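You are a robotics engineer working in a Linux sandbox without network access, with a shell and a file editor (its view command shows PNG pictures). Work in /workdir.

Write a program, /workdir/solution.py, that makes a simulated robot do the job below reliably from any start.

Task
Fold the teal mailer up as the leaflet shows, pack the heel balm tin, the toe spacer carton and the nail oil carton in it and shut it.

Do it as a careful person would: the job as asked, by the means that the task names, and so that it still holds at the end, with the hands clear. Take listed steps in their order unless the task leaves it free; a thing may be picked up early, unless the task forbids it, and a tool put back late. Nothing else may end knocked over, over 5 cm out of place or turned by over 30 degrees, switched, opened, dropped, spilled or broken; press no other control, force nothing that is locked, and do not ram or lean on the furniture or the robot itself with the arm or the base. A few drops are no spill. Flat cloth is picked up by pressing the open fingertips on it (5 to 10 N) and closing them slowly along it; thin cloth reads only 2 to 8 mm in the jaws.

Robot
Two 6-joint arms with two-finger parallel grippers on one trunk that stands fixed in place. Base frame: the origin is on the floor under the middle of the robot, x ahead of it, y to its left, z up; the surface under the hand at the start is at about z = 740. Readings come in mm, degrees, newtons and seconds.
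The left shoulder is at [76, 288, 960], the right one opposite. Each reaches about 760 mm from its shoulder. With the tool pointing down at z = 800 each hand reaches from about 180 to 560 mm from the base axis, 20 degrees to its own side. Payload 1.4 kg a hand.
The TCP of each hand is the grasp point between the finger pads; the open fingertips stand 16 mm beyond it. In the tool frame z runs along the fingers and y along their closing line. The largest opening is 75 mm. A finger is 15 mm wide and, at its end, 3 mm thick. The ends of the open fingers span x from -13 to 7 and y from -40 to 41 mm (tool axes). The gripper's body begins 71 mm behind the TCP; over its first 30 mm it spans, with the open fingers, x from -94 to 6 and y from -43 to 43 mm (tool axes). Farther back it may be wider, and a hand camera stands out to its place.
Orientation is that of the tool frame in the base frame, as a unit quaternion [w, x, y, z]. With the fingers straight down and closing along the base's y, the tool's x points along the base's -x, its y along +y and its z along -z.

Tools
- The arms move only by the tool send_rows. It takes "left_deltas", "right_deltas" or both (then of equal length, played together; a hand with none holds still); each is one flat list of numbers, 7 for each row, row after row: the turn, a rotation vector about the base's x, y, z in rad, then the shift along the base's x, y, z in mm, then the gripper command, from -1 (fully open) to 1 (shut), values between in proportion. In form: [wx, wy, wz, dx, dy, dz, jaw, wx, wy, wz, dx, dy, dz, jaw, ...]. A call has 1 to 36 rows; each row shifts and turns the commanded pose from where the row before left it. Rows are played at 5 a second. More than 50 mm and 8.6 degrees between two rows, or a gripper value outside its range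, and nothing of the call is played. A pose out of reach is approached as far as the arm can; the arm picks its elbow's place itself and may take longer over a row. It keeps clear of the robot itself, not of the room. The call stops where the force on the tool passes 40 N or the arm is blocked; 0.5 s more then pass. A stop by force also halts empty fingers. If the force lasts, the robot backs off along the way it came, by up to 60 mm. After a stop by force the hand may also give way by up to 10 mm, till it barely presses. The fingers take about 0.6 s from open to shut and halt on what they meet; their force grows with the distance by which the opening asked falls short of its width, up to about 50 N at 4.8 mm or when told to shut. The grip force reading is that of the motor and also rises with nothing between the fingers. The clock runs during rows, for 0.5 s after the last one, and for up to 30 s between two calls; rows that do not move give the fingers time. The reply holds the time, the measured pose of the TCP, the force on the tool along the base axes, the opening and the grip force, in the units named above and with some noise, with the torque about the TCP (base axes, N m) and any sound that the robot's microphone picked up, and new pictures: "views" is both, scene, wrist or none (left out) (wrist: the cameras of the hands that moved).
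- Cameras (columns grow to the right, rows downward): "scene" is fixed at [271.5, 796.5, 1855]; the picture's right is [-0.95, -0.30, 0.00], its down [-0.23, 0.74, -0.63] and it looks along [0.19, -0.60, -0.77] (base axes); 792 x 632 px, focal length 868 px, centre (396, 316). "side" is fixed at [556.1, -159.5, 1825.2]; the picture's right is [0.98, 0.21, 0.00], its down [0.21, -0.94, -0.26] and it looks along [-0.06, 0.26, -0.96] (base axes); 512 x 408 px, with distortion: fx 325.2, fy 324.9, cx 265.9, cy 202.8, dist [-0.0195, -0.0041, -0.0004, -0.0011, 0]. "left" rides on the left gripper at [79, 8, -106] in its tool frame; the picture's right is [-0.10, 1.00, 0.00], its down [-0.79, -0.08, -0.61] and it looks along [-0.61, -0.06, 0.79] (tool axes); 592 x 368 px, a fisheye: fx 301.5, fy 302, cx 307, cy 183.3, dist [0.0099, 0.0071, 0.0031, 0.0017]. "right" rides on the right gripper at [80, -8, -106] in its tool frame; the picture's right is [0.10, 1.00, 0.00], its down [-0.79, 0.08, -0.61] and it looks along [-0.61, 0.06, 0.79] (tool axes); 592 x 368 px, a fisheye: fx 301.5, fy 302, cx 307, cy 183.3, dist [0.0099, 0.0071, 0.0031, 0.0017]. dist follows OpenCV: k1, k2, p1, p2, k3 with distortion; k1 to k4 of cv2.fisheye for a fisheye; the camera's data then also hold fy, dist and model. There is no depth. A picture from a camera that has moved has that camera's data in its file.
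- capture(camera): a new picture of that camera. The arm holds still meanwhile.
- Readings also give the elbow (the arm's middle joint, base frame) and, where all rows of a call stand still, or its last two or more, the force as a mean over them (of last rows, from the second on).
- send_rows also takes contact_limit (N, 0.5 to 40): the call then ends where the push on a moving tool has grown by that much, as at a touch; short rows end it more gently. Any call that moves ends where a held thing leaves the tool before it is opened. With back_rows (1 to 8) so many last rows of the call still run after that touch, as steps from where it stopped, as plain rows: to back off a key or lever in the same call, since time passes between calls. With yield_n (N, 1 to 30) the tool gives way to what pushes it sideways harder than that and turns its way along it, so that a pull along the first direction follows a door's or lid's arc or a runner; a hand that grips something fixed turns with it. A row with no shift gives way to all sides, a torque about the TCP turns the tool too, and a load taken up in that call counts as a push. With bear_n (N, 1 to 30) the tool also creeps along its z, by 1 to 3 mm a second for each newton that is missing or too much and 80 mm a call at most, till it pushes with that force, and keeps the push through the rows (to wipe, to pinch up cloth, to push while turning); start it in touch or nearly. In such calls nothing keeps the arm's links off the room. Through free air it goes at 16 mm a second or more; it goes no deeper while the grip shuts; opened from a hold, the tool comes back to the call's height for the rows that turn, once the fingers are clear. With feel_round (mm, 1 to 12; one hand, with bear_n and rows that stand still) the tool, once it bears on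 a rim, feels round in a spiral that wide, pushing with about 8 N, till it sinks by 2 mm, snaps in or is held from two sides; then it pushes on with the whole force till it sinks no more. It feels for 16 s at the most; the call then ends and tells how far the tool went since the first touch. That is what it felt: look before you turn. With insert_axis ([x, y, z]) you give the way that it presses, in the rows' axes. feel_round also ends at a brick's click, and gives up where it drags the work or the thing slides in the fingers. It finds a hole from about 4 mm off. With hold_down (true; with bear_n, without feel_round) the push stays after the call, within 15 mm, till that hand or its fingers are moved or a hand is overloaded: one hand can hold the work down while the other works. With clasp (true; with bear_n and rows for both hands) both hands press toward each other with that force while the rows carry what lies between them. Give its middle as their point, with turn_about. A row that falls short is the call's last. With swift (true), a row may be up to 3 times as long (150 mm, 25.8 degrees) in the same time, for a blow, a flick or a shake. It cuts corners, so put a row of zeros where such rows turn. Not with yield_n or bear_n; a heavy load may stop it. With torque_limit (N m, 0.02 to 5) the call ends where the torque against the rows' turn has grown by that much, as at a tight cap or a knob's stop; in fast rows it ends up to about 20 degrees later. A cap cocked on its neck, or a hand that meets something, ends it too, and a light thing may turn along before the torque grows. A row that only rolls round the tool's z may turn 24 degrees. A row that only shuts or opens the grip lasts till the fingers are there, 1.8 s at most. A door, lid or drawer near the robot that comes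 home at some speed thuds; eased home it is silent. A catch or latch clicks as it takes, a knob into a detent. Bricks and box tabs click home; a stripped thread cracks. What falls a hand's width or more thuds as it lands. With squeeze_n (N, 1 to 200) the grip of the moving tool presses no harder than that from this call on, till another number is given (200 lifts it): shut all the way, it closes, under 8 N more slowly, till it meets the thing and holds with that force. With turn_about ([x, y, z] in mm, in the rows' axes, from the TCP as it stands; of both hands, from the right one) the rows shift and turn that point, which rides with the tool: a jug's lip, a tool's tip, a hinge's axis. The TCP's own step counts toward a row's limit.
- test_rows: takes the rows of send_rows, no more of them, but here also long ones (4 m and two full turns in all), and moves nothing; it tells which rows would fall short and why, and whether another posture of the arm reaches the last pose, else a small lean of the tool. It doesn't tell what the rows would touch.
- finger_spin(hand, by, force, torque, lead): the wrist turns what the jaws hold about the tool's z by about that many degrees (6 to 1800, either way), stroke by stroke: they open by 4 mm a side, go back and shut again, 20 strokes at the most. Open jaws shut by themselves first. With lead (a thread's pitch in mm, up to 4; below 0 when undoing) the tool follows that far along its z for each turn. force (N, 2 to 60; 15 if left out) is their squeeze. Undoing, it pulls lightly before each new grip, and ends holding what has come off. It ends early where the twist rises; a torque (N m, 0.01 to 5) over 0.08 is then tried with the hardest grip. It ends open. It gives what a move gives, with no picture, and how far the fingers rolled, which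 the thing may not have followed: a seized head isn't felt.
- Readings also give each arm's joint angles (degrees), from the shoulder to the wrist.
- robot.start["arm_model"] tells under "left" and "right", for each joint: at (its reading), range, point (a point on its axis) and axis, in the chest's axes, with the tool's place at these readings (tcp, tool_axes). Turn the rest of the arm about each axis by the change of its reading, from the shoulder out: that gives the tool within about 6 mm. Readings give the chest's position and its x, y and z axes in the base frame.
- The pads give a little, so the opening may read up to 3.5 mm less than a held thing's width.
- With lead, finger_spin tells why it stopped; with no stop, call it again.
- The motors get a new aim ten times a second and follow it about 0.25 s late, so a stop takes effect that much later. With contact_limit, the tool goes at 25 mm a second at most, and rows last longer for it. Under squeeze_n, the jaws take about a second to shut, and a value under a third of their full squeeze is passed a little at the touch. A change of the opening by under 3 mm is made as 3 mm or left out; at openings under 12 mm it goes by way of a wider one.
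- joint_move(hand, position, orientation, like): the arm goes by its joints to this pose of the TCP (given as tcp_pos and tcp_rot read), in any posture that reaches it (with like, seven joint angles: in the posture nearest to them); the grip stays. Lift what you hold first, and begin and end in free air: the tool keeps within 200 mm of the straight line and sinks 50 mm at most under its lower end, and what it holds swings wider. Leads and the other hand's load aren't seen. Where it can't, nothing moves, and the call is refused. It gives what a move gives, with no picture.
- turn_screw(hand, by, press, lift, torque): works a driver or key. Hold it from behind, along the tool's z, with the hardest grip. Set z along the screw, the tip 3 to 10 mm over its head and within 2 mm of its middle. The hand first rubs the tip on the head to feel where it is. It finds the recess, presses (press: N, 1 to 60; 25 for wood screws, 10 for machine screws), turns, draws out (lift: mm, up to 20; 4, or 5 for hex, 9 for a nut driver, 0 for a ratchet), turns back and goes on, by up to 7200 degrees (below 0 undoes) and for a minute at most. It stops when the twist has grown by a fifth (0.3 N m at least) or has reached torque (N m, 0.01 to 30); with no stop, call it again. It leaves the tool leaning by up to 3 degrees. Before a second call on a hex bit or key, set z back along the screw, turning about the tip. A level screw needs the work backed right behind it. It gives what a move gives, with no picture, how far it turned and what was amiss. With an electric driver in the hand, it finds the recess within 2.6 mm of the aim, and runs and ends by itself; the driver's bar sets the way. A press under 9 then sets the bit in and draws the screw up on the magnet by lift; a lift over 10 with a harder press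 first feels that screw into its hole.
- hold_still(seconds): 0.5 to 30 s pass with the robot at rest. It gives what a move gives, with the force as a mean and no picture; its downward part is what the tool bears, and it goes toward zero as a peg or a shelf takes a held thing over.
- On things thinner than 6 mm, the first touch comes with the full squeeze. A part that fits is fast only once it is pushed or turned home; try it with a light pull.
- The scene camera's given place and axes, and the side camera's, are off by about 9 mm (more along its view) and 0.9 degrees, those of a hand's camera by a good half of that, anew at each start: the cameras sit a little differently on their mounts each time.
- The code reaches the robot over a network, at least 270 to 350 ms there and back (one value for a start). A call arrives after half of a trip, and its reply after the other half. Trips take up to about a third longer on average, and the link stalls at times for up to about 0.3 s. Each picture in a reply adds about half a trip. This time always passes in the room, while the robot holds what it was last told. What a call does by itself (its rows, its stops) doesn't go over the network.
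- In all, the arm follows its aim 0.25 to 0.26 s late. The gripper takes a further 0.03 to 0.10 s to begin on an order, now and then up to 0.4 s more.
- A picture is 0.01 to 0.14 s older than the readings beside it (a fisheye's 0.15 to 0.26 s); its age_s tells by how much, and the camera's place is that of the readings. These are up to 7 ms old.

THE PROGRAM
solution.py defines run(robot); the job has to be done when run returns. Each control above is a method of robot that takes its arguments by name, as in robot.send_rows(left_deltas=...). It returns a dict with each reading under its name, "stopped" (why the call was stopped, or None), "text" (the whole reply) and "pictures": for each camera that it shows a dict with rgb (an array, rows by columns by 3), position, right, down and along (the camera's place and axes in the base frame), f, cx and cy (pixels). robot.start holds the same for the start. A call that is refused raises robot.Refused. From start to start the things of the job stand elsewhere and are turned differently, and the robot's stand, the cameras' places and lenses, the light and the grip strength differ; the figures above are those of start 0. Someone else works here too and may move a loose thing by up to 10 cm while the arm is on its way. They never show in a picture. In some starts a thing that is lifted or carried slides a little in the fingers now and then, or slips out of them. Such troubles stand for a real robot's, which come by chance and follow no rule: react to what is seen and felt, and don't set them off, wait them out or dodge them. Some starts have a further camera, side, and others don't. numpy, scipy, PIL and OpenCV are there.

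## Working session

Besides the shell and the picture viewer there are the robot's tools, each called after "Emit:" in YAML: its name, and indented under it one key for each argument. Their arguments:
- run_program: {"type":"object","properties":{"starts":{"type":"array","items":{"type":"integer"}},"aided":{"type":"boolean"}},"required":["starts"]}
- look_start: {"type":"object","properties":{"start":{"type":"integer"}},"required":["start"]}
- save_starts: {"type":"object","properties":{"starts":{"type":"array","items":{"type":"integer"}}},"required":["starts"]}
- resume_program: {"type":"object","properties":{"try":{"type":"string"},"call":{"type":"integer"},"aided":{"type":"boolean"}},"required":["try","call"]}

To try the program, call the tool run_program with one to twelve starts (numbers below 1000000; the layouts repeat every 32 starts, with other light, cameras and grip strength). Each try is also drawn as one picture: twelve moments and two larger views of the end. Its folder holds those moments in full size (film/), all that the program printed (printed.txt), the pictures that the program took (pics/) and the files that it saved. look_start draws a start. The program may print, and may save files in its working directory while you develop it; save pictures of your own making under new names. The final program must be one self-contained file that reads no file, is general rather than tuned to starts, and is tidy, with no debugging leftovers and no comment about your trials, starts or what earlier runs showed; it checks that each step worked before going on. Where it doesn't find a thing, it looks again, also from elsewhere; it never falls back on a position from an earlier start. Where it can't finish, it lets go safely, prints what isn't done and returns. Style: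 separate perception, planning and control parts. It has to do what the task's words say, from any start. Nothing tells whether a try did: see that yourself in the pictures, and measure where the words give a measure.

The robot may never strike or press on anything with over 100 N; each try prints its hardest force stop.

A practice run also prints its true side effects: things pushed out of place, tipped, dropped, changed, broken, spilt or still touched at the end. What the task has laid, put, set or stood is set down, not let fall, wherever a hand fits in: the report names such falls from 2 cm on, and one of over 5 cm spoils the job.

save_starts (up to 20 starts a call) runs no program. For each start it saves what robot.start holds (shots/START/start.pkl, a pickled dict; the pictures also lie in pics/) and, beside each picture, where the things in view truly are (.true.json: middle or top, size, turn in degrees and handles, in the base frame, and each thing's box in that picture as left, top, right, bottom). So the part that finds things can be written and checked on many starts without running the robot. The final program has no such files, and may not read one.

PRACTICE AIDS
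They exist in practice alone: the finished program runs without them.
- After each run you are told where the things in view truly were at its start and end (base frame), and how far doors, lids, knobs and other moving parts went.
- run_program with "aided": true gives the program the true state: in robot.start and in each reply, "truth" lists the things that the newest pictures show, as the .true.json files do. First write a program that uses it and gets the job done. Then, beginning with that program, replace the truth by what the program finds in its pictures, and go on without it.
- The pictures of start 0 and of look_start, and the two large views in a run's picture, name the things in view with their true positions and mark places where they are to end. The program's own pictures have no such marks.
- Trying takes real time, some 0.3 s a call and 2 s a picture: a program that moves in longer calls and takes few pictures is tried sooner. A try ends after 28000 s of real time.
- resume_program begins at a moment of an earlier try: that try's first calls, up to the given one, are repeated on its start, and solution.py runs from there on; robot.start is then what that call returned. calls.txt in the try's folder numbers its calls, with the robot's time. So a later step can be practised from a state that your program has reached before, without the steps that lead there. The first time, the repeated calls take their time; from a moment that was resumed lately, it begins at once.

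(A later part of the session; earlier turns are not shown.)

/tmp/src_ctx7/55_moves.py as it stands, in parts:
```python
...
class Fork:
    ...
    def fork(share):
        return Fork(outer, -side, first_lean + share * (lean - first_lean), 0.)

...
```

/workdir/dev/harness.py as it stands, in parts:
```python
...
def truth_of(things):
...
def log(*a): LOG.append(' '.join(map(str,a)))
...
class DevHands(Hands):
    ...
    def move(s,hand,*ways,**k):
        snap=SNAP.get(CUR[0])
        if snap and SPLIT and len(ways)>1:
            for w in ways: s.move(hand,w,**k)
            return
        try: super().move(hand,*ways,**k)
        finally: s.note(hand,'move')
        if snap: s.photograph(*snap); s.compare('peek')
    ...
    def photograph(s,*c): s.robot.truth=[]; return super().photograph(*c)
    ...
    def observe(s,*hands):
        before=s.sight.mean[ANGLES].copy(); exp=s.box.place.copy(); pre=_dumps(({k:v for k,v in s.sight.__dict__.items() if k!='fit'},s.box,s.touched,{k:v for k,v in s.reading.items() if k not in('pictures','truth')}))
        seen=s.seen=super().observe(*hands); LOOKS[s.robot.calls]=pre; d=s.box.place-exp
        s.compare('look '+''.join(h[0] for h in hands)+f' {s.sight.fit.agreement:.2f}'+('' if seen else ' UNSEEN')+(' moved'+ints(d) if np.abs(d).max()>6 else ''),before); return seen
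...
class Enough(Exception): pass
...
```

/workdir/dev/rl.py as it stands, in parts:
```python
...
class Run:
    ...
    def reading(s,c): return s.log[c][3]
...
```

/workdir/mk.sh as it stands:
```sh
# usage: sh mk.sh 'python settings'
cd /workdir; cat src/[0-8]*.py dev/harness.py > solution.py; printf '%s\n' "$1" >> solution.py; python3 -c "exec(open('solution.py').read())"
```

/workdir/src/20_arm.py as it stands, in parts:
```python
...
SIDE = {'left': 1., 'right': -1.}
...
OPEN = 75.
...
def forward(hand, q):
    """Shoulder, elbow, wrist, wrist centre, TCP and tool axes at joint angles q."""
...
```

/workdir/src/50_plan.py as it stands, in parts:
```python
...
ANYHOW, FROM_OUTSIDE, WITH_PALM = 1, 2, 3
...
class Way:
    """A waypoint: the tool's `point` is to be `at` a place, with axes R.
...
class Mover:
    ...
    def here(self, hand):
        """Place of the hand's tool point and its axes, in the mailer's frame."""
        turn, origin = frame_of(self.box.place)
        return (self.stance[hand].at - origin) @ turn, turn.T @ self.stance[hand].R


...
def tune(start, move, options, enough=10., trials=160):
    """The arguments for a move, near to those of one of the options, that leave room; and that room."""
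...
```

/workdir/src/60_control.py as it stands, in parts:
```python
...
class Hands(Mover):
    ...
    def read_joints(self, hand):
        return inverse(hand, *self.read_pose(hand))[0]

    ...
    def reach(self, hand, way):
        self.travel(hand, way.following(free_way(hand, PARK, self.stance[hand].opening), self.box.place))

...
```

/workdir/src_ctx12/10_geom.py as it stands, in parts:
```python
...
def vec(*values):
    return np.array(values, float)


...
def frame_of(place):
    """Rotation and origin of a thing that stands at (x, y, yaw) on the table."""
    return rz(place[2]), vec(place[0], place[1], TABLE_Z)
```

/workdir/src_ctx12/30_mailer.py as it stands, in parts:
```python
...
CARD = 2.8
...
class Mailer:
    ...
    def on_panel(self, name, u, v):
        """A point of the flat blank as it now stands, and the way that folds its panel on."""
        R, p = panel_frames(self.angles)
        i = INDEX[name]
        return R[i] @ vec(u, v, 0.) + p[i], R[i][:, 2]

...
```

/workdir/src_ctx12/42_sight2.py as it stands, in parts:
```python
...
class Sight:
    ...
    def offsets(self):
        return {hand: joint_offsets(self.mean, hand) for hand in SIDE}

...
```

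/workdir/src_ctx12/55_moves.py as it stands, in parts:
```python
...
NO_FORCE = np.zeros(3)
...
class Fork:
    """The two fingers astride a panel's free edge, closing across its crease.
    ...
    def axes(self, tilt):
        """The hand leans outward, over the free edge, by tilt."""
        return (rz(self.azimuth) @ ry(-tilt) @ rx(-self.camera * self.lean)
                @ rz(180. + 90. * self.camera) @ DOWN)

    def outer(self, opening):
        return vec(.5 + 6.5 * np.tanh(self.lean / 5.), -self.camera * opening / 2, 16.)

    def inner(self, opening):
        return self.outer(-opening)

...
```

```bash
cd /workdir && cat src/70_job.py src/90_main.py
```

```text
# ======================================================================
# The job: which step is due, and whether it has worked
# ======================================================================

LOOKOUTS = [vec(swing, *arm, 90, 0) for arm in ((5, 90, 82), (25, 65, 70)) for swing in (10, 45, -20)]
UPRIGHT, SQUARE_WING, BENT_TUCK = 72., 79., 46.
REACH = 685.


def sweep_postures(*values):
    return dict(zip(fold_front_ear.limits, values))


class Job:
    def __init__(self, hands):
        self.m, self.box = hands, hands.box
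        self.toe = Item('toe spacer carton', 'orange', (38, 21), 17., 8.)
        self.nail = Item('nail oil carton', 'purple', (42, 15), 18., 8.)
        self.tin = Item('heel balm tin', 'green', (25, 25), 17., 10.)
        self.items, self.board = (self.toe, self.nail, self.tin), Item('board', 'wood', (120, 65), 8.)
        self.floorplan, self.stowed, self.count = None, {}, collections.Counter()

    def steps(self):
        """The leaflet's steps: name, the test whether it is done, and what brings it nearer."""
        def folded(name, angle):
            return lambda: self.box[name] > angle

        yield 'find the things', lambda: self.floorplan is not None, self.survey
        yield 'fold up the front wall', folded('front', UPRIGHT), self.front_wall
        yield 'fold up the back wall', self.back_stands, self.back_wall
        for side in (1, -1):
            yield f'fold in the {FLANK[side]} ears', partial(self.ears_in, side), partial(self.side_wall, side)
        for side in (-1, 1):
            yield f'lock the {FLANK[side]} side wall', partial(self.locked, side), partial(self.side_wall, side)
        for item in self.items:
            yield f'pack the {item.name}', partial(self.packed, item), partial(self.pack, item)
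        for side in (1, -1):
            yield f'bend the {FLANK[side]} wing', folded(FLANK[side] + ' wing', SQUARE_WING), partial(self.wing, side)
        yield 'bend the tuck', folded('tuck', BENT_TUCK), self.tuck
        yield 'shut the lid', self.is_shut, self.lid

    def work(self):
        """Goes through the steps in their order; gives the names of those that are not done."""
        steps = list(self.steps())
        for number, (name, done, advance) in enumerate(steps):
            for _ in range(12):
                if done():
                    break
                try:
                    advance()
                    self.stand_back()
                except Trouble as trouble:
                    print(f'{name}: {trouble}')
                    self.recover()
            if not done():
                self.give_up()
                return [step[0] for step in steps[number:]]
        return []

    def give_up(self):
        """Lays back what the right hand carries, and takes both hands away."""
        load = self.m.load
        try:
            if load:
                set_down(self.m, load.item.bottom * Z, 70., load.flip, frame=load.item.place)
        except Trouble as trouble:
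            print(f'laying back the {load.item.name}: {trouble}')
        self.recover()

    def stand_back(self):
        """Parks the free hands and looks at the mailer, if need be also from elsewhere."""
        free = [hand for hand in SIDE if hand not in self.m.grips]
        for q in [PARK] + LOOKOUTS[:1]:
            for hand in free:
                self.m.park(hand, q)
            if self.m.observe(*SIDE):
                for item, place in self.stowed.items():
                    item.place = self.box.place + rz(self.box.place[2]) @ place
                return
        raise Trouble('the mailer is not seen')

    def recover(self):
        """Takes both hands off the mailer and looks at it."""
        m = self.m
        for _ in range(3):
            try:
                m.relax()
                for hand in sorted(SIDE, key=lambda h: h in m.grips):
                    m.withdraw(hand)
                return self.stand_back()
            except Trouble as trouble:
                print(f'letting go: {trouble}')
                m.observe(*SIDE)

    def attempt(self, move, options, least):
        """Makes a move in the best way near one of the options, if that leaves enough room."""
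        choice, room = tune(self.m, move, options)
        if room >= least:
            move(self.m, **choice)
        return room >= least

    def perform(self, move, *options, **fixed):
        if not self.attempt(move, [{**option, **fixed} for option in options or [{}]], -25.):
            raise Trouble('there is no room to ' + move.__name__.replace('_', ' '))

    def harder(self, name, first, step, last):
        """A value that grows each time the same fold has to be made again."""
        self.count[name] += 1
        return min(first + step * (self.count[name] - 1), last)

    # Finding things

    def survey(self):
        m = self.m
        self.stand_back()
        for item in self.items:
            if not self.locate(item):
                raise Trouble(f'the {item.name} is not seen')
        middle = np.mean([item.place[:2] for item in self.items], 0)
        self.find_board([(*spot, item.place[2] + 90.) for item in (self.toe, self.nail) for spot in (middle, item.place[:2])])
        near, _ = table_edge(m.pictures, m.sight.mean, self.box.place[0] - 50.)
        self.floorplan = Floorplan(near, max(np.vstack(self.box.outlines())[:, 0].max() + 25., 700.))

    def find_board(self, seeds):
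        self.board.place, _ = find_thing(self.m.pictures, self.m.sight.mean, self.board, seeds, 25.)
        self.m.blocks = [self.board, *self.items]

    def spot(self, item):
        """Searches the latest pictures for an item; tells whether they show it."""
        pictures, state = self.m.pictures, self.m.sight.mean
        seeds = [(*spot, 0.) for spot in strongest_spots(pictures, state, item.colour, item.top, 32, 3)]
        place, agreement = find_thing(pictures, state, item, seeds, 12.)
        if agreement >= .2:
            self.note(item, place)
        return agreement >= .2

    def note(self, item, place):
        item.place = place
        self.stowed.pop(item, None)
        if self.box.locked and self.box.holds(item):
            item.top, self.stowed[item] = item.height + CARD, self.box.relative(place)
        else:
            on_board = self.floorplan is None or self.board.gap(frame_of(place)[1]) == 0.
            item.top = item.height + self.board.top * on_board

    def locate(self, item):
        """Looks for an item, if need be also from elsewhere; tells whether it is seen."""
        for q in LOOKOUTS:
            if self.spot(item):
                return True
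            self.m.park('right', q)
            self.m.observe('right')
        return self.spot(item)

    # Moving and holding the mailer

    def bring(self, station, exactly=False):
        """Slides the mailer toward the best place for a station; tells whether it did."""
        fuss = .5 if exactly else (.5 if self.m.grips else 1.2) * (1. + .25 * self.count[station])
        goal = self.floorplan.better_place(self.m, station, fuss)
        if goal is None or (np.abs(goal - self.box.place) < fuss * vec(8., 8., 3.)).all():
            return False
        self.count[station] += 1
        route = self.floorplan.route(self.m, goal)
        for hand in list(self.m.grips):
            if not self.attempt(slide, [dict(hand=hand, route=route)], -8.):
                self.free(hand)
            return True
        for count, least in ((8, 4.), (6, 4.), (4, 4.), (3, -10.)):
            options = [dict(hand=hand, camera=camera, along=along, route=route[:count])
                       for along in (0, -55, 55) for camera in (1, -1) for hand in SIDE]
            if self.attempt(carry, options, least):
                return True
        return False

    def free(self, *hands):
        for hand in hands:
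            release(self.m, hand)
            self.m.park(hand)

    # The folds

    def front_wall(self):
        if self.box['front'] < 14.:
            inset = (4., 1.5, 6.)[self.count['pry'] % 3]
            options = [dict(hand=hand, camera=camera, along=along, inset=inset)
                       for hand in SIDE for camera in (1, -1) for along in (-50, 50)]
            if self.attempt(pry_up, options, -3. * self.count['drag']):
                self.count['pry'] += 1
            else:
                self.drag()
        elif not self.bring(FOR_END_WALLS):
            self.perform(set_front_wall, hand='left', camera=1, angle=self.harder('front', 150., 5., 160.))

    def drag(self):
        _, y, yaw = self.box.place
        self.count['drag'] += 1
        goal = self.floorplan.better_place(self.m, Station((405, np.clip(y, 60, 260), yaw), (20, 80, .1)), -1.)
        self.perform(drag_blank, *(dict(hand=hand, camera=camera) for camera in (180, 90, 270) for hand in SIDE),
                     route=self.floorplan.route(self.m, goal))

    def back_stands(self):
        return self.box['back'] > max(86.5 - 2. * self.count['back'], UPRIGHT)

    def back_wall(self):
        if 'right' not in self.m.grips:
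            if self.bring(FOR_END_WALLS):
                return
            self.perform(pin_for_lid)
        if self.box['back'] + .6 * self.box['lid'] < 10.:
            return self.perform(lift_lid, push=self.harder('lift', 8., 1., 11.))
        self.perform(set_back_wall, angle=self.harder('back', 157., 3., 163.))

    def open_ears(self, side):
        return [end for end in ('front', 'back') if self.box[f'{FLANK[side]} {end} ear'] < UPRIGHT]

    def ears_in(self, side):
        return not self.open_ears(side)

    def locked(self, side):
        return FLANK[side] + ' outer' in self.box.locked

    def side_wall(self, side):
        hand, holder = FLANK[side], FLANK[-side]
        if self.m.clicks and self.box[hand + ' outer'] > 75. and self.box[hand + ' top'] + self.box[hand + ' inner'] > 160.:
            self.m.clicks = 0
            return note_locked(self.box, side)
        self.free(hand)
        if (side < 0 or holder not in self.m.grips) and self.bring(FOR_SIDE_WALLS):
            return
        if holder not in self.m.grips:
            self.perform(hold, hand=holder, camera=-side, lean=30., along=-side * 63., tilt=11.)
        raised = self.box[hand + ' outer'] > 25.
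        if not raised and self.open_ears(side):
            for end in self.open_ears(side):
                self.perform({'front': fold_front_ear, 'back': fold_back_ear}[end], side=side,
                             angle=self.harder((end, side), 159., 5., 169.))
        elif self.box['back'] < (86. if raised else 80.) - self.count['stand']:
            self.perform(stand_back_wall, side=side, push=self.harder('stand', 3.5, 1., 6.))
        else:
            self.perform(roll_side_wall if raised else raise_side_wall, side=side)

    def packed(self, item):
        """Whether an item lies in the mailer, clear of where the tuck and the wings will go."""
        if item not in self.stowed:
            return False
        u, v, yaw = self.stowed[item]
        extent = item.half if item.round else np.abs(rz(yaw)[:2, :2]) @ item.half
        return (u - extent[0] > -51. and abs(v) + extent[1] < 86.) or self.count[item] > 2

    def slot(self, item):
        """Where along the mailer an item goes: the cartons to the sides, the tin between them."""
        if item is not self.tin:
            return -53. if item is self.toe else 53.
        return np.mean([place[1] - np.sign(place[1]) * other.half[1] for other, place in self.stowed.items()
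                        if other is not item])

    def pack(self, item):
        m, v = self.m, self.slot(item)
        facings = (-90, -135, 180) if item.round else (180,)
        if m.load:
            self.perform(put_in, *(dict(facing=facing) for facing in facings), v=v)
        else:
            if self.bring(FOR_THE_LID):
                return
            if m.grips:
                return self.free(*SIDE)
            if not self.locate(item):
                raise Trouble(f'the {item.name} is not seen')
            self.find_board([self.board.place])
            if self.packed(item):
                return
            if np.linalg.norm((item.place - shoulder('right'))[:2]) > REACH and not self.count['board']:
                self.perform(draw_board, board=self.board)
                self.count['board'] += 1
                return
            self.perform(pack, *(dict(flip=flip, facing=facing, lean=lean) for facing in facings
                                 for lean in ((20, 38) if item.round else (38,))
                                 for flip in range(0, 360, 30 if item.round else 180)), item=item, v=v)
        self.count[item] += 1
        self.note(item, self.box.place + rz(self.box.place[2]) @ (v * Y))
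        m.blocks = [self.board, *self.items]
        self.stand_back()
        self.locate(item)

    def perform_on_lid(self, move, **choice):
        """Makes a move at the lid, or first slides the mailer to where there is room for it."""
        if self.bring(FOR_THE_LID):
            return
        if not self.attempt(move, [choice], 0.):
            if self.bring(FOR_THE_LID, exactly=True):
                return
            self.perform(move, choice)
        self.count[move, choice['side']] += 1

    def wing(self, side):
        postures = sweep_postures(*{1: (3, 33, 220, -53, -15, 249), -1: (-1, 46, 144, -53, 27, 257)}[side])
        self.perform_on_lid(fold_wing, **postures, side=side, camera=-side,
                            angle=min(169. + 3. * self.count[fold_wing, side], 175.))

    def tuck(self):
        self.perform_on_lid(fold_tuck, side=-1, camera=-1, angle=min(115. + 6. * self.count[fold_tuck, -1], 127.))

    def lid(self):
        if self.box['lid'] < 68.:
            self.perform_on_lid(lead_tuck_in, side=-1, camera=-1)
        else:
            self.perform(press_lid, dict(hand='right'), dict(hand='left'))
            self.count['press'] += 1

    def is_shut(self):
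        return self.count['press'] > 0 and self.box['lid'] > 79. and self.box['tuck'] > 75.


def run(robot):
    hands = Hands(robot, Sight())
    hands.first_look()
    undone = Job(hands).work()
    print('Not done: ' + ', '.join(undone) if undone else 'The mailer is packed and shut.')
```

```bash
cd /workdir && python3 dev/prys.py 062 059 | head -80; cat dev/prys.py
```

```text
059:0 9 12 -74 44 left 1 4  [3 -7 -1] [6 -3 -2] 59.6 56.8 []
059:14 19 -11 75 47 left -1 4  [-6 3 0] [4 -2 -2] 61.9 59.8 ['18']
059:16 9 14 -53 46 left 1 4  [1 -6 -1] [4 -1 -3] 61.4 60.5 ['16']
059:17 9 27 -55 45 left -1 4  [-3 5 0] [3 3 -1] 62.6 62.2 ['5']
059:17 21 16 -57 48 left -1 2  [-3 6 -0] [-0 3 -2] 61.5 60.5 ['25']
059:18 9 35 -66 40 left 1 4  [2 -4 -0] [-2 -0 -2] 63.7 63.4 ['17']
059:20 9 1 -41 48 right -1 4  [3 -15 -2] [5 1 -2] 56.8 56.6 []
059:5 9 8 36 47 left 1 4  [7 0 -0] [6 -2 -2] 57.2 56.8 ['21']
059:8 19 -14 -54 46 left 1 4  [8 1 -0] [-1 0 -3] 64.3 62.6 ['4']
059:8 41 -19 75 47 left -1 2  [8 1 -0] [-2 -1 -2] 61.6 60.5 ['25']
062:10 9 -0 75 46 left -1 4  [-2 -5 -1] [3 -1 -2] 62.6 62.6 ['17']
062:11 9 3 50 48 left 1 4  [-6 1 -0] [-1 -2 -1] 64.8 64.4 ['6']
062:11 21 3 50 48 left 1 2  [-6 1 -0] [-1 0 -2] 60.8 59.9 ['26']
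062:12 9 35 -75 37 left 1 4  [12 -2 -0] [3 -5 -2] 60.8 58.8 []
062:12 21 14 -59 48 right -1 2  [8 -6 -1] [5 5 -2] 58.8 55.0 []
062:12 33 12 -59 48 right -1 6  [7 -6 -1] [6 5 -2] 60.0 56.2 ['19']
062:13 9 25 -57 47 right -1 4  [-2 5 1] [1 1 -0] 61.5 61.0 []
062:13 21 17 -57 48 right -1 2  [-2 5 1] [2 -2 -1] 58.2 56.5 ['23']
062:14 19 -0 75 47 left -1 4  [-7 3 0] [4 -0 -2] 62.6 62.3 ['20']
062:15 9 29 75 37 left -1 4  [-1 -2 -0] [3 2 -1] 63.7 63.4 ['6']
062:15 21 -13 -62 41 left -1 2  [-1 -1 -1] [-1 -1 -1] 61.6 61.1 ['23']
062:19 9 35 45 45 left 1 4  [-5 0 0] [4 -3 -1] 61.2 61.0 []
062:19 21 28 70 45 left 1 2  [-6 0 0] [6 -5 -2] 54.6 28.6 []
062:19 33 24 58 45 left 1 6  [-7 0 0] [6 -3 -2] 59.4 59.2 []
062:19 45 17 59 47 left 1 4  [-7 -0 0] [8 -3 -3] 54.4 29.2 []
062:19 57 14 50 47 left 1 2  [-8 -0 0] [6 -3 -2] 53.6 30.4 []
062:19 69 14 52 47 left 1 6  [-9 -0 0] [5 -1 -2] 60.8 56.4 []
062:19 81 12 52 47 left 1 4  [-9 -0 0] [5 -2 -3] 57.6 55.0 []
062:19 93 10 49 47 left 1 2  [-9 -1 0] [6 -1 -3] 49.6 19.8 []
062:21 9 -8 69 47 left -1 4  [-9 -6 0] [4 -1 1] 63.2 62.8 ['19']
062:23 9 18 75 45 left 1 4  [-2 1 0] [1 0 -2] 61.6 61.6 ['16']
062:24 9 17 59 47 left 1 4  [-7 3 0] [0 0 0] 68.2 75.0 []
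062:24 20 17 59 47 left 1 4  [-8 3 0] [5 -1 -2] 56.6 30.9 []
062:24 32 17 59 47 left 1 2  [-8 3 0] [6 -0 -2] 54.8 37.4 []
062:24 44 17 59 47 left 1 6  [-8 3 0] [7 -1 -2] 57.5 57.4 []
062:24 56 11 59 48 left 1 4  [-9 2 0] [6 -0 -2] 54.5 31.8 []
062:24 68 11 52 47 left 1 2  [-9 2 0] [7 0 -3] 52.6 29.1 []
062:24 80 11 52 47 left 1 6  [-10 2 0] [5 2 -2] 57.8 57.8 ['6']
062:24 92 7 49 47 left 1 4  [-10 2 0] [4 1 -3] 58.6 58.6 ['21']
062:25 9 26 64 46 left 1 4  [9 -2 -0] [1 -4 -3] 61.5 59.4 ['16']
062:26 9 11 -46 46 left 1 4  [-0 1 0] [4 -0 -2] 57.6 57.6 ['18']
import glob,re,sys
for f in sorted(sum((glob.glob(f'/workdir/runs/{a}_*/trace.txt') for a in sys.argv[1:]),[])):
    L=[x for x in open(f).read().split('\n') if 'TEXT' not in x]
    for i,l in enumerate(L):
        if '= pry_up' in l and 'REFUSED' not in l:
            j=next((k for k in range(i+1,len(L)) if L[k].startswith('#')),len(L)); B=L[i:j]
            mv=[re.search(r'short (\[.*\]) w (.*)',x).groups() for x in B if ' move ' in x]
            lk=[x for x in B if 'look' in x]
            print(f.split('/')[3].replace('_start',':'),re.search(r'~(\d+)',B[1]).group(1),re.sub(r'tilt=|lean=|along=|camera=|inset=','',l.split(' ',4)[4]),re.search(r'err (\[.*?\])',lk[0]).group(1),*(m[0] for m in mv[1:2]),*(m[1] for m in mv[1:3]),re.findall(r'fr=(\d+)',lk[-1]))
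```

```bash
cd /workdir && grep -n -A14 "^def wind_up" src/*.py | cut -d- -f3- | head -30; grep -n "STIFF" src/20_arm.py | head -3
cat > dev/x_pry3.py <<'E'
DIG=1
def prepare(job):
    m=job.m
    for trial,T in enumerate(TRIALS):
        opts=[dict(hand=h,camera=c,along=a,inset=4) for h in SIDE for c in(1,-1) for a in(-50,50)]
        c,room=tune(m,pry_up,opts); hand=c['hand']; fork=Fork('front',c['camera'],c['lean'],c['along'])
        def peek(tag):
            m.photograph(hand); pl,ang,T=truth_of(m.robot.truth)
            *_,p,R=forward(hand,m.read_joints(hand)+m.offsets[hand]); Tn,o=frame_of(m.box.place); w=m.reading[hand+'_width']
            a,b=((p+R@x-o)@Tn for x in(fork.inner(w),fork.outer(w)))
            log('X',m.robot.calls,tag,'w',w,'g',m.reading[hand+'_grasp_force'],'in',a[[0,2]],'out',b[[0,2]],'F',vec(*m.reading[hand+'_force'])@Tn,'fr',ang.get('front'),'box',pl)
            return w
        log('X trial',trial,T,hand,c['camera'],round(c['lean']),round(c['along']))
        if attempt_pry(m,hand,fork,peek,**T): break
    raise Enough()
def attempt_pry(m,hand,fork,peek,span=63.,tilt0=4.5,sq=10.,sq2=None,down=22,down2=25,fwd=2,fwd2=5,over=7.):
    edge=fork.on_panel(0.,fork.length)-CARD/2*Z; beside=edge-9*fork.inward
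    foot=edge+(span+over)*fork.inward+CARD*Z
    m.reach(hand,Way(beside+35*Z,fork.axes(8.),fork.outer(span),span,touch={'front':ANYHOW})); m.observe(hand); peek('above')
    m.move(hand,Way(beside+8*Z,step=10.),Way(beside,force=-4*Z,step=2.),still=1); peek('down')
    m.move(hand,Way(edge+over*fork.inward,force=4*fork.inward-4*Z,step=4.),still=1); peek('pushed')
    m.move(hand,Way(foot,fork.axes(tilt0),fork.inner(span),force=fwd*fork.inward-down*Z,rows=5),still=1); peek('pinned')
    m.move(hand,Way(shut=True),still=5,squeeze=sq); peek('shut')
    m.move(hand,Way(R=fork.axes(-4.),turn=1.,force=fwd2*fork.inward-down2*Z)); peek(-4)
    for t in (-12,-20,-28,-36,-46):
        m.move(hand,Way(R=fork.axes(t),turn=1.8),squeeze=sq2)
        if peek(t)<50: break
    else: return True
    m.move(hand,Way(force=-2*Z),Way(shut=False,rows=2),Way(foot+5*Z,force=NO_FORCE),Way(foot+35*Z))
E
sh mk.sh "$(cat dev/x_pry3.py)
RESUME=('062_start19',8); TRIALS=[dict(),dict(sq2=15.),dict(sq=7.),dict(tilt0=3)]"
```

```text
src/20_arm.py:57:def wind_up(hand, q, point, force):
    """How far beyond each of a stack of postures to command the joints for a push at a tool point."""
    *_, p, R = forward(hand, q[:, None] + np.vstack([np.zeros(6), 0.01 * np.eye(6)]))
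    moved = p + apply(R, point[:, None])
    levers = (moved[:, 1:] - moved[:, :1]) / 1000. / np.radians(0.01)
    return apply(levers, force) / JOINT_STIFFNESS


def hand_shape():
    """Balls that stand for the hand: centres, radii and the finger (0: none) of each."""
    balls = []
    depth = (0, 16, 36, 46, 61, 78)
    back_edge, thickness = (-6, -20, -48, -62, -94, -94), (3, 7, 14, 18, 24, 24)
    for finger, d in itertools.product((1, -1), (0, 6, 12, 19, 27, 36, 46, 56, 68)):
        back, half = np.interp(d, depth, back_edge), np.interp(d, depth, thickness) / 2
9:JOINT_STIFFNESS = vec(1.25, 1.25, 1.5, .35, .23, .2)     # N m per degree
62:    return apply(levers, force) / JOINT_STIFFNESS
```

Emit:
resume_program:
  try: "062_start19"
  call: 8
  aided: true

```text
start 19: the program ran to its end; ended at 139 s after 71 calls; force stops 0; side effects: none; picture: runs/065_start19/film.png
truly, at the start (base frame, mm): teal mailer middle [448.0, 123.0, 741.0], turned -87.0 degrees; heel balm tin middle [401.0, -197.0, 756.0], turned -155.0 degrees; teal mailer inside top [452.0, 123.0, 743.0], turned -87.0 degrees; toe spacer carton middle [442.0, -267.0, 756.0], turned -150.0 degrees; nail oil carton middle [479.0, -332.0, 757.0], turned -145.0 degrees; order board middle [440.0, -265.0, 744.0], turned -150.0 degrees; teal mailer front wall middle [356.0, 117.0, 741.0], turned to 0.0 degrees (shut 90.0, open 0.0); teal mailer right front ear middle [364.0, -10.0, 741.0], turned to -0.0 degrees (shut 90.0, open 0.0); teal mailer right inner wall middle [460.0, -81.0, 741.0], turned to 0.0 degrees (shut 90.0, open 0.0); teal mailer right wall top middle [458.0, -47.0, 741.0], turned to 0.0 degrees (shut 90.0, open 0.0); teal mailer right outer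 wall middle [456.0, -12.0, 741.0], turned to 0.0 degrees (shut 90.0, open 0.0); teal mailer left front ear middle [349.0, 244.0, 741.0], turned to -0.0 degrees (shut 90.0, open 0.0); teal mailer left outer wall middle [440.0, 257.0, 741.0], turned to 0.0 degrees (shut 90.0, open 0.0); teal mailer right back ear middle [547.0, 1.0, 741.0], turned to 0.0 degrees (shut 90.0, open 0.0); teal mailer back wall middle [541.0, 128.0, 741.0], turned to -0.0 degrees (shut 90.0, open 0.0); teal mailer left wall top middle [438.0, 292.0, 741.0], turned to 0.0 degrees (shut 90.0, open 0.0)
truly, at the end (base frame, mm): teal mailer middle [478.0, 115.0, 742.0], turned -87.0 degrees; heel balm tin middle [401.0, -197.0, 756.0], turned -155.0 degrees; teal mailer inside top [482.0, 115.0, 743.0], turned -87.0 degrees; toe spacer carton middle [442.0, -267.0, 756.0], turned -150.0 degrees; nail oil carton middle [479.0, -332.0, 757.0], turned -145.0 degrees; teal mailer front wall middle [385.0, 109.0, 742.0], turned to 0.0 degrees (shut 90.0, open 0.0); teal mailer right front ear middle [394.0, -18.0, 742.0], turned to 0.0 degrees (shut 90.0, open 0.0); teal mailer right outer wall middle [486.0, -20.0, 742.0], turned to 0.0 degrees (shut 90.0, open 0.0); teal mailer right wall top middle [488.0, -55.0, 742.0], turned to -0.0 degrees (shut 90.0, open 0.0); teal mailer left front ear middle [379.0, 236.0, 742.0], turned to 0.0 degrees (shut 90.0, open 0.0); teal mailer right inner wall middle [490.0, -89.0, 742.0], turned to -0.0 degrees (shut 90.0, open 0.0); teal mailer back wall middle [571.0, 120.0, 742.0], turned to -0.0 degrees (shut 90.0, open 0.0); teal mailer right back ear middle [577.0, -7.0, 742.0], turned to 0.0 degrees (shut 90.0, open 0.0); teal mailer left outer wall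 middle [470.0, 249.0, 742.0], turned to 0.0 degrees (shut 90.0, open 0.0); teal mailer left wall top middle [468.0, 284.0, 742.0], turned to 0.0 degrees (shut 90.0, open 0.0); teal mailer left back ear middle [562.0, 247.0, 742.0], turned to 0.0 degrees (shut 90.0, open 0.0)
truly, parts that move: teal mailer front wall turns from 90 (shut) to 0 (open) degrees: 0 at the start, -0.1 to 0 on the way, 0 at the end; teal mailer right front ear turns from 90 (shut) to 0 (open) degrees: -0 at the start, -0 to -0 on the way, 0 at the end; teal mailer right inner wall turns from 90 (shut) to 0 (open) degrees: 0 at the start, 0 to 0 on the way, -0 at the end; teal mailer right wall top turns from 90 (shut) to 0 (open) degrees: 0 at the start, 0 to 0 on the way, -0 at the end; teal mailer right outer wall turns from 90 (shut) to 0 (open) degrees: 0 at the start, 0 to 0 on the way, 0 at the end; teal mailer left front ear turns from 90 (shut) to 0 (open) degrees: -0 at the start, -0 to -0 on the way, 0 at the end; teal mailer left outer wall turns from 90 (shut) to 0 (open) degrees: 0 at the start, 0 to 0 on the way, 0 at the end; teal mailer right back ear turns from 90 (shut) to 0 (open) degrees: 0 at the start, 0 to 0 on the way, 0 at the end
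stopped
wall 22:17:49 22:21:06 calls 79 time 139.0 real 197
```

```bash
cd /workdir && grep '^X' runs/065_start19/trace.txt
```

```text
X trial 0 {} left 1 35 45
X 15 above w 63.0 g 0.1 in [-73.2  42.2] out [-135.7   33.7] F [-2.1 -0.2  2.2] fr 0.0 box [448.2 122.6   3.3]
X 17 down w 63.0 g 0.0 in [-78.8   6.9] out [-141.3   -0.7] F [-2.   2.9 10.3] fr 0.0 box [448.2 122.6   3.3]
X 19 pushed w 63.0 g 0.4 in [-55.8   8. ] out [-118.3   -0.1] F [-4.  -0.1  1.7] fr -0.1 box [462.6 122.    2.6]
X 21 pinned w 62.6 g 0.1 in [-50.1  -1.4] out [-112.5   -5. ] F [ 0.5  4.5 26.6] fr -0.1 box [465.2 122.    2.1]
X 23 shut w 42.2 g 7.4 in [-68.2  -3.2] out [-110.4   -4.7] F [-1.6  3.8 26.8] fr 0.0 box [465.4 120.    2.6]
X 25 -4 w 24.8 g 0.1 in [-66.1  -2.2] out [-90.8  -0.8] F [-4.2  0.7 22.3] fr 0.0 box [464.6 120.    2.6]
X 27 -12 w 0.0 g 23.3 in [-70.2  -2. ] out [-70.2  -2. ] F [ 0.7 -0.  16.2] fr 0.0 box [463.6 120.2   2.5]
X trial 1 {'sq2': 15.0} left 1 35 45
X 32 above w 62.8 g 0.0 in [-91.9  43.5] out [-154.1   35.1] F [ 2.4 -0.4 -0.4] fr 0.0 box [466.4 119.4   2.5]
X 34 down w 62.8 g 0.0 in [-76.8   6.1] out [-139.1   -1.4] F [-1.6  1.7  9.4] fr 0.0 box [466.4 119.4   2.5]
X 36 pushed w 63.2 g 1.8 in [-73.1   1.9] out [-136.2   -1.9] F [-4.9  1.3  7.4] fr 0.0 box [466.4 119.4   2.5]
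X 38 pinned w 62.2 g 0.0 in [-78.5  -6.3] out [-140.7   -5. ] F [-7.1  3.5 28. ] fr 0.0 box [466.6 119.    2.6]
X 40 shut w 48.2 g 11.4 in [-78.8  -5.3] out [-127.    -5.4] F [-5.2  4.1 28.5] fr 0.0 box [467.  119.    2.8]
X 42 -4 w 20.4 g 0.0 in [-77.2  -2.8] out [-97.5  -0.9] F [-2.4  0.3 21.3] fr 0.0 box [466.6 119.    2.6]
X 44 -12 w 0.0 g 13.9 in [-78.6  -2.6] out [-78.6  -2.6] F [-1.7  0.7 18. ] fr 0.0 box [466.  119.    2.8]
X trial 2 {'sq': 7.0} left 1 35 -53
X 49 above w 62.8 g 0.1 in [-77.   43.6] out [-139.2   35. ] F [ 2.7 -1.2 -1. ] fr 0.0 box [470.4 118.    2.6]
X 51 down w 62.8 g 0.1 in [-78.2   5.5] out [-140.6   -1.8] F [-1.3  1.4  9.4] fr 0.0 box [470.4 118.    2.6]
X 53 pushed w 63.2 g 1.2 in [-71.1   1.7] out [-134.1   -2.5] F [-6.4  0.4  7.5] fr 0.0 box [470.4 118.    2.6]
X 55 pinned w 62.2 g 0.0 in [-74.9  -7.5] out [-137.1   -7. ] F [-6.3  4.5 28.8] fr 0.0 box [470.4 118.    2.6]
X 57 shut w 53.2 g 4.6 in [-74.8  -7.2] out [-128.    -7.5] F [-4.9  5.4 27.3] fr 0.0 box [470.4 118.    2.6]
X 59 -4 w 26.8 g 0.2 in [-72.8  -4.2] out [-99.5  -1.6] F [-3.4  2.2 25.4] fr 0.0 box [470.4 118.    2.6]
X 61 -12 w 0.0 g 28.1 in [-74.5  -3.8] out [-74.5  -3.8] F [-2.5  1.9 20.7] fr 0.0 box [469.6 118.    2.5]
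X trial 3 {'tilt0': 3} left 1 35 -53
X 66 above w 62.8 g 0.0 in [-75.8  43. ] out [-138.    34.4] F [ 3.3 -0.6 -0.8] fr 0.0 box [474.  116.    2.8]
X 68 down w 62.8 g 0.0 in [-77.3   5.7] out [-139.6   -2. ] F [-1.6  2.3  8.5] fr 0.0 box [474.  116.    2.8]
X 70 pushed w 63.2 g 1.4 in [-67.2   3.2] out [-130.2   -2. ] F [-5.7  1.3  5.6] fr 0.0 box [474.  116.    2.8]
X 72 pinned w 62.2 g 0.1 in [-72.5  -7. ] out [-134.7   -5.2] F [-6.9  3.3 28.1] fr 0.0 box [474.  116.4   2.9]
X 74 shut w 54.6 g 13.3 in [-72.1  -5.1] out [-126.6   -4.1] F [-5.1  2.9 26.9] fr 0.0 box [474.  116.    2.8]
X 76 -4 w 20.4 g 0.1 in [-72.5  -4.3] out [-92.8  -2.6] F [-3.3  2.5 24. ] fr 0.0 box [474.  116.    2.8]
X 78 -12 w 0.0 g 13.9 in [-73.3  -4. ] out [-73.3  -4. ] F [-1.5  0.4 21.4] fr 0.0 box [473.4 116.    3. ]
```

```bash
cd /workdir && sed -n '/^class Way/,/^def free_way/p;/^class Mover/,/^def free_route/p' src/50_plan.py | head -220
```

```text
class Way:
    """A waypoint: the tool's `point` is to be `at` a place, with axes R.

    What is left out stays as it was.  `force` is the push that the hand is to
    exert, `shut` tells the fingers to squeeze (`opening` is then what they are
    expected to reach), `touch` tells which panels the fingers may lie
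    against, and how, and `folds` the crease angles that are expected there.
    """

    KEPT = ('at', 'R', 'point', 'opening', 'shut', 'force', 'touch')

    def __init__(self, at=None, R=None, point=None, opening=None, shut=None, force=None,
                 touch=None, folds=None, place=None, frame=None, step=25., turn=6., rows=1):
        self.at, self.R, self.point, self.opening = at, R, point, opening
        self.shut, self.force, self.touch = shut, force, touch
        self.folds, self.place, self.frame = folds or {}, place, frame
        self.step, self.turn, self.rows = step, turn, rows

    def following(self, last, place):
        """This waypoint in the robot's frame, filled in from the one before."""
        turn, origin = frame_of(place if self.frame is None else self.frame)
        full = Way(step=self.step, turn=self.turn, rows=self.rows)
        for key in self.KEPT:
            value = getattr(self, key)
            if value is None:
                value = getattr(last, key)
            elif key in ('at', 'R', 'force'):
                value = turn @ value + (origin if key == 'at' else 0.)
            setattr(full, key, value)
        return full

    def tcp(self):
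        return self.at - self.R @ self.point


def free_way(hand, q, opening):
class Mover:
    """What rehearsing a move and making it have in common."""

    def __init__(self, box, stance, blocks):
        self.box, self.stance, self.blocks = box, stance, blocks
        self.grips, self.load, self.offsets = {}, None, {hand: np.zeros(6) for hand in SIDE}

    def advance(self, hand, way, coarse=False):
        """Takes over a waypoint; gives the track to it and the mailer as it was before."""
        before = self.box.folded({})
        if way.place is not None:
            self.box.place = np.array(way.place, float)
        for name, angle in way.folds.items():
            self.box[name] = angle
        last, self.stance[hand] = self.stance[hand], way.following(self.stance[hand], self.box.place)
        return Track(last, self.stance[hand], coarse), before

    def here(self, hand):
        """Place of the hand's tool point and its axes, in the mailer's frame."""
        turn, origin = frame_of(self.box.place)
        return (self.stance[hand].at - origin) @ turn, turn.T @ self.stance[hand].R


class Rehearsal(Mover):
    """Goes through a move in thought and tells how much room it leaves."""

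    def __init__(self, start):
        super().__init__(start.box.folded({}), dict(start.stance), list(start.blocks))
        self.grips, self.load, self.offsets, self.samples = dict(start.grips), start.load, start.offsets, []

    def note(self, places, angles, moving=None, track=None):
        sample, n = {'places': places, 'angles': angles}, len(places)
        for hand, way in self.stance.items():
            touch = np.zeros((n, len(PANELS)), int)
            for name, how in way.touch.items():
                touch[:, INDEX[name]] = how
            if hand == moving:
                sample[hand] = track.p, track.R, track.opening, track.point, track.force, touch
            else:
                standing = way.tcp(), way.R, way.opening, way.point, way.force
                sample[hand] = *(np.array([part] * n, float) for part in standing), touch
        self.samples.append(sample)

    def reach(self, hand, way):
        self.stance[hand] = way.following(free_way(hand, PARK, self.stance[hand].opening), self.box.place)
        self.imagine({})

    def move(self, hand, *ways, **_):
        for way in ways:
            track, before = self.advance(hand, way, coarse=True)
            self.note(track.between(before.place, self.box.place),
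                      track.between(before.angles, self.box.angles), hand, track)

    def park(self, hand):
        self.stance[hand] = free_way(hand, PARK, self.stance[hand].opening)

    def imagine(self, folds):
        """Also asks for room with the creases at these angles."""
        self.note(self.box.place[None].copy(), self.box.folded(folds).angles[None])

    def look(self, *_, **__):
        pass

    def look_at(self, _):
        pass

    def push_home(self, *_, **__):
        pass

    def check_home(self, *_):
        pass

    def until_clicks(self, _, attempts):
        return attempts[:1]

    def check_grip(self, *_, **__):
        pass

    def margins(self):
        """For each pose: the room of each arm (limits, four kinds of gap), then between the arms."""
        places, angles = (np.concatenate([s[key] for s in self.samples]) for key in ('places', 'angles'))
        frames = panel_frames(angles)
        columns, commanded = [], []
        for hand in SIDE:
            p, R, opening, point, force, touch = map(np.concatenate, zip(*(s[hand] for s in self.samples)))
            q, margin = inverse(hand, p, R)
            balls = arm_balls(hand, q, opening) + (p - forward(hand, q)[4])[:, None]
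            room = room_around(balls, places, frames, self.blocks, touch)
            asked = q - self.offsets[hand]
            hard = np.linalg.norm(force, axis=1) > 5.
            if hard.any():
                asked[hard] += wind_up(hand, q[hard], point[hard], force[hard])
            commanded.append(arm_balls(hand, asked, opening))
            room[:, -1] = gap_to_trunk(commanded[-1]).min(1)
            margin = np.minimum(margin, np.minimum(asked - JOINT_LOW, JOINT_HIGH - asked).min(1))
            columns += [2. * margin[:, None], room]
        return np.hstack(columns + [gap_between_arms(*commanded)[:, None]])


def tunable(**limits):
    """Marks a move whose named arguments may be chosen: (least, usual, most) for each."""
    def mark(move):
        move.limits = limits
        return move
    return mark


def rate(start, move, choice):
    """A smooth measure of the room that a move leaves, and the least room."""
    rehearsal = Rehearsal(start)
    move(rehearsal, **choice)
    margins = rehearsal.margins()
    least = margins.min()
    return least - 4. * np.log(np.exp((least - margins) / 4.).sum(1).mean()), least


def tune(start, move, options, enough=10., trials=160):
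    """The arguments for a move, near to those of one of the options, that leave room; and that room."""
    random = np.random.default_rng(0)
    names = list(move.limits)
    low, usual, high = np.array([move.limits[name] for name in names], float).reshape(-1, 3).T
    rated = []
    for option in options:
        choice = {**dict(zip(names, usual)), **option}
        rated.append((*rate(start, move, choice), choice))
        if rated[-1][1] >= enough:
            return choice, rated[-1][1]
    best = None
    for score, least, choice in sorted(rated, key=lambda r: -r[0])[:3]:
        values = first = vec(*(choice[name] for name in names))
        spread = 0.08
        for _ in range(trials if names else 0):
            change = random.normal(0., spread, len(names)) * (high - low)
            if random.random() < .2:
                change = (first - values) * random.random()
            varied = np.clip(values + change * (random.random(len(names)) < 0.4), low, high)
            trial = {**choice, **dict(zip(names, varied))}
            new_score, new_least = rate(start, move, trial)
            new_score -= 8. * (((varied - first) / (high - low)) ** 2).sum()
            spread = np.clip(spread * (1.3 if new_score > score else 0.96), 0.02, 0.2)
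            if new_score > score:
                score, least, choice, values = new_score, new_least, trial, varied
            if least >= enough:
                return choice, least
        if best is None or least > best[1]:
            best = choice, least
    return best


def free_route(start, hand, q_from, q_to, opening, bulk):
```

```bash
cd /workdir && python3 - <<'E'
s=open('dev/x_pry3.py').read()
s=s[:s.index('def attempt_pry')]+'''def attempt_pry(m,hand,fork,peek,inset=0,sq=10.,sq2=None,down=24,share=.5,fwd=2,fwd2=5):
    foot=fork.on_panel(0.,-inset)+CARD/2*Z; aim=foot.copy(); level=2.2
    def bearing(w,**more):
        R=fork.axes(level); return Way(aim+R@(fork.inner(share*w)-fork.inner(w)),R,fork.inner(share*w),w,**more)
    m.reach(hand,Way(foot+35*Z,fork.axes(level),fork.inner(OPEN),OPEN,touch={'front':ANYHOW})); m.observe(hand)
    for k in range(5):
        b=bearing(OPEN)
        m.move(hand,Way(b.at+20*Z,b.R,b.point,OPEN,False),Way(b.at+6*Z,step=7.),Way(b.at,step=2.),Way(force=-down*Z,rows=2),still=1); peek('down')
        *_,p,R=forward(hand,m.read_joints(hand)+m.offsets[hand]); Tn,o=frame_of(m.box.place)
        a,b=((p+R@x-o)@Tn for x in(fork.inner(OPEN),fork.outer(OPEN)))
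        new=np.degrees(np.arcsin((a-b)[2]/OPEN)); miss=(foot-a)@fork.inward
        log('X level',round(level,1),'->',round(new,1),'miss',round(miss,1))
        ok=abs(miss)<2. and abs(new-level)<1.
        if ok or k>=2:
            m.move(hand,Way(shut=True,force=fwd*fork.inward-down*Z),bearing(62.,rows=3),still=3,squeeze=sq); w=peek('shut')
            if 59.5<w<64.5: break
            miss=62-w; foot=foot+.5*miss*fork.inward; miss*=.5
            m.move(hand,Way(shut=False,opening=w+4,rows=2))
        level=new; aim=aim+miss*fork.inward
        m.move(hand,Way(force=NO_FORCE),Way(m.here(hand)[0]+25*Z))
    m.move(hand,Way(aim,fork.axes(level-7.),fork.inner(62.),turn=1.,force=fwd2*fork.inward-25*Z)); peek(-4)
    for t in (-12,-20,-28,-36,-46):
        m.move(hand,Way(R=fork.axes(t),turn=1.8),squeeze=sq2)
        if peek(t)<50: break
    else: return True
    m.move(hand,Way(force=NO_FORCE),Way(foot+35*Z))
'''
open('dev/x_pry4.py','w').write(s)
E
sh mk.sh "$(cat dev/x_pry4.py)
RESUME=('062_start19',8); TRIALS=[dict(),dict(sq2=15.)]"
```

```text
(no output)
```

Emit:
resume_program:
  try: "062_start19"
  call: 8
  aided: true

```text
start 19: the program ran to its end; ended at 113 s after 53 calls; force stops 0; side effects: none; picture: runs/066_start19/film.png
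truly, at the start (base frame, mm): teal mailer middle [448.0, 123.0, 741.0], turned -87.0 degrees; heel balm tin middle [401.0, -197.0, 756.0], turned -155.0 degrees; teal mailer inside top [452.0, 123.0, 743.0], turned -87.0 degrees; toe spacer carton middle [442.0, -267.0, 756.0], turned -150.0 degrees; nail oil carton middle [479.0, -332.0, 757.0], turned -145.0 degrees; order board middle [440.0, -265.0, 744.0], turned -150.0 degrees; teal mailer front wall middle [356.0, 117.0, 741.0], turned to 0.0 degrees (shut 90.0, open 0.0); teal mailer right front ear middle [364.0, -10.0, 741.0], turned to -0.0 degrees (shut 90.0, open 0.0); teal mailer right inner wall middle [460.0, -81.0, 741.0], turned to 0.0 degrees (shut 90.0, open 0.0); teal mailer right wall top middle [458.0, -47.0, 741.0], turned to 0.0 degrees (shut 90.0, open 0.0); teal mailer right outer wall middle [456.0, -12.0, 741.0], turned to 0.0 degrees (shut 90.0, open 0.0); teal mailer left front ear middle [349.0, 244.0, 741.0], turned to -0.0 degrees (shut 90.0, open 0.0); teal mailer left outer wall middle [440.0, 257.0, 741.0], turned to 0.0 degrees (shut 90.0, open 0.0); teal mailer right back ear middle [547.0, 1.0, 741.0], turned to 0.0 degrees (shut 90.0, open 0.0); teal mailer back wall middle [541.0, 128.0, 741.0], turned to -0.0 degrees (shut 90.0, open 0.0); teal mailer left wall top middle [438.0, 292.0, 741.0], turned to 0.0 degrees (shut 90.0, open 0.0)
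truly, at the end (base frame, mm): teal mailer middle [443.0, 123.0, 742.0], turned -86.0 degrees; heel balm tin middle [401.0, -197.0, 756.0], turned -155.0 degrees; teal mailer inside top [447.0, 123.0, 743.0], turned -86.0 degrees; toe spacer carton middle [442.0, -267.0, 756.0], turned -150.0 degrees; nail oil carton middle [479.0, -332.0, 757.0], turned -145.0 degrees; teal mailer front wall middle [351.0, 117.0, 742.0], turned to 0.0 degrees (shut 90.0, open 0.0); teal mailer left front ear middle [344.0, 244.0, 742.0], turned to 0.0 degrees (shut 90.0, open 0.0); teal mailer left outer wall middle [435.0, 258.0, 742.0], turned to 0.0 degrees (shut 90.0, open 0.0); teal mailer left wall top middle [433.0, 292.0, 742.0], turned to -0.0 degrees (shut 90.0, open 0.0); teal mailer back wall middle [536.0, 129.0, 741.0], turned to -0.0 degrees (shut 90.0, open 0.0); teal mailer left inner wall middle [431.0, 327.0, 742.0], turned to -0.0 degrees (shut 90.0, open 0.0); teal mailer left back ear middle [527.0, 256.0, 742.0], turned to 0.0 degrees (shut 90.0, open 0.0); teal mailer right front ear middle [360.0, -10.0, 742.0], turned to 0.0 degrees (shut 90.0, open 0.0); teal mailer right outer wall middle [452.0, -12.0, 742.0], turned to 0.0 degrees (shut 90.0, open 0.0); teal mailer right wall top middle [454.0, -47.0, 742.0], turned to -0.0 degrees (shut 90.0, open 0.0); teal mailer right back ear middle [543.0, 1.0, 742.0], turned to 0.0 degrees (shut 90.0, open 0.0)
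truly, parts that move: teal mailer front wall turns from 90 (shut) to 0 (open) degrees: 0 at the start, 0 to 2.6 on the way, 0 at the end; teal mailer right front ear turns from 90 (shut) to 0 (open) degrees: -0 at the start, -0 to -0 on the way, 0 at the end; teal mailer right inner wall turns from 90 (shut) to 0 (open) degrees: 0 at the start, 0 to 0 on the way, 0 at the end; teal mailer right wall top turns from 90 (shut) to 0 (open) degrees: 0 at the start, 0 to 0 on the way, -0 at the end; teal mailer right outer wall turns from 90 (shut) to 0 (open) degrees: 0 at the start, 0 to 0 on the way, 0 at the end; teal mailer left front ear turns from 90 (shut) to 0 (open) degrees: -0 at the start, -0 to -0 on the way, 0 at the end; teal mailer left outer wall turns from 90 (shut) to 0 (open) degrees: 0 at the start, 0 to 0 on the way, 0 at the end; teal mailer right back ear turns from 90 (shut) to 0 (open) degrees: 0 at the start, 0 to 0 on the way, 0 at the end
stopped
wall 22:22:12 22:24:44 calls 61 time 112.9 real 153
```

```bash
cd /workdir && grep '^X' runs/066_start19/trace.txt
```

```text
X trial 0 {} left 1 35 45
X 16 down w 74.8 g 0.0 in [-71.2  -5.3] out [-146.    -5.5] F [ 1.2  3.5 27.2] fr 0.0 box [448.2 122.6   3.3]
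X level 2.2 -> 0.2 miss 9.6
X 19 down w 74.8 g 0.0 in [-59.3  -5.8] out [-134.1   -4.8] F [-4.4  1.7 26.3] fr 0.0 box [448.2 122.6   3.3]
X level 0.2 -> -0.7 miss -2.3
X 22 down w 74.6 g 0.1 in [-60.7  -4.3] out [-135.2   -2.3] F [-3.   1.7 25.8] fr 0.0 box [448.8 122.4   3.3]
X level -0.7 -> -1.5 miss -1.0
X 24 shut w 64.4 g 15.7 in [-60.8  -2.5] out [-125.1    0.4] F [-6.2  2.8 26.5] fr 2.6 box [448.2 122.6   3.3]
X 26 -4 w 41.2 g 0.0 in [-63.5  -1.5] out [-104.3    4.5] F [-1.7  1.9 20.2] fr 0.3 box [448.  122.6   3.3]
X 28 -12 w 0.0 g 7.7 in [-67.1  -1.6] out [-67.1  -1.6] F [-2.7 -0.2 17.5] fr 0.0 box [446.2 122.8   3.3]
X trial 1 {'sq2': 15.0} left 1 35 45
X 34 down w 74.6 g 0.1 in [-71.8  -5.1] out [-146.4   -5.2] F [ 1.2  3.6 26.3] fr 0.0 box [444.4 123.    3.6]
X level 2.2 -> 0.1 miss 10.1
X 37 down w 74.4 g 0.1 in [-59.6  -5.6] out [-134.    -4.4] F [-4.7  1.7 26.7] fr 0.0 box [444.4 123.    3.6]
X level 0.1 -> -1.0 miss -2.2
X 40 down w 74.4 g 0.1 in [-60.5  -4.7] out [-134.8   -2. ] F [-3.3  2.2 26.7] fr 0.0 box [444.4 123.    3.6]
X level -1.0 -> -2.1 miss -1.3
X 42 shut w 48.0 g 3.1 in [-59.3  -1.6] out [-107.2   -0.5] F [-1.   1.6 21.2] fr 0.0 box [443.8 123.    3.6]
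X 46 down w 74.6 g 0.1 in [-52.7  -4.3] out [-127.2   -0.4] F [-3.5  3.2 26.5] fr 0.1 box [444.4 123.    3.6]
X level -2.1 -> -3.0 miss -2.0
X 48 shut w 39.8 g 2.0 in [-52.4  -2. ] out [-92.2  -1. ] F [-2.8  1.1 22.8] fr -0.0 box [443.6 123.    3.6]
X 52 down w 74.4 g 0.1 in [-42.   -3.7] out [-116.2    1. ] F [-2.9  2.2 26. ] fr 0.1 box [443.6 123.    3.6]
X level -3.0 -> -3.7 miss -1.7
X 54 shut w 44.0 g 0.1 in [-40.9  -2.2] out [-84.9  -0.3] F [-3.   2.  23.3] fr 0.1 box [442.8 123.    3.5]
X 58 -4 w 47.8 g 0.1 in [-47.   -2.1] out [-93.2  10. ] F [-4.3  1.5 25.1] fr 0.0 box [443.  123.2   3.5]
X 60 -12 w 47.8 g 0.0 in [-47.1  -1.9] out [-93.1  11.2] F [-4.3 -0.2 23.4] fr 0.0 box [443.  123.2   3.5]
```

```bash
cd /workdir && python3 - <<'E'
s=open('dev/x_pry3.py').read()
s=s[:s.index('def attempt_pry')]+'''def attempt_pry(m,hand,fork,peek,inset=-2,sq=10.,sq2=None,down=22,level=2.5,fwd=2,fwd2=4):
    foot=fork.on_panel(0.,-inset)+CARD/2*Z; aim=foot.copy()
    m.reach(hand,Way(foot+35*Z,fork.axes(level),fork.inner(OPEN),OPEN,touch={'front':ANYHOW})); m.observe(hand)
    for k in range(5):
        m.move(hand,Way(aim+20*Z,fork.axes(level),fork.inner(OPEN),OPEN,False),Way(aim+6*Z,step=7.),Way(aim,step=2.),Way(force=-down*Z,rows=2),still=1); peek('down')
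        *_,p,R=forward(hand,m.read_joints(hand)+m.offsets[hand]); Tn,o=frame_of(m.box.place)
        a,b=((p+R@x-o)@Tn for x in(fork.inner(OPEN),fork.outer(OPEN)))
        miss=(foot-a)@fork.inward
        log('X miss',round(miss,1))
        if abs(miss)<1.5 or k>=2:
            m.move(hand,Way(shut=True,force=fwd*fork.inward-down*Z),Way(point=fork.inner(62.),rows=3),still=3,squeeze=sq); w=peek('shut')
            if 59.5<w<64.5: break
            m.move(hand,Way(shut=False,opening=w+4,rows=2))
        aim=aim+.8*miss*fork.inward
        m.move(hand,Way(force=NO_FORCE),Way(m.here(hand)[0]+25*Z))
    else: return
    for t in (-1,-4):
        m.move(hand,Way(aim,fork.axes(t),turn=1.,force=fwd2*fork.inward-25*Z)); peek(t)
    for t in (-8,-12,-20,-28,-36,-46):
        m.move(hand,Way(R=fork.axes(t),turn=1.8),squeeze=sq2)
        if peek(t)<50: break
    else: return True
    m.move(hand,Way(force=NO_FORCE),Way(foot+35*Z))
'''
open('dev/x_pry4.py','w').write(s)
E
sh mk.sh "$(cat dev/x_pry4.py)
RESUME=('062_start19',8); TRIALS=[dict(),dict(sq2=15.),dict(sq=7.)]"
```

```text
(no output)
```

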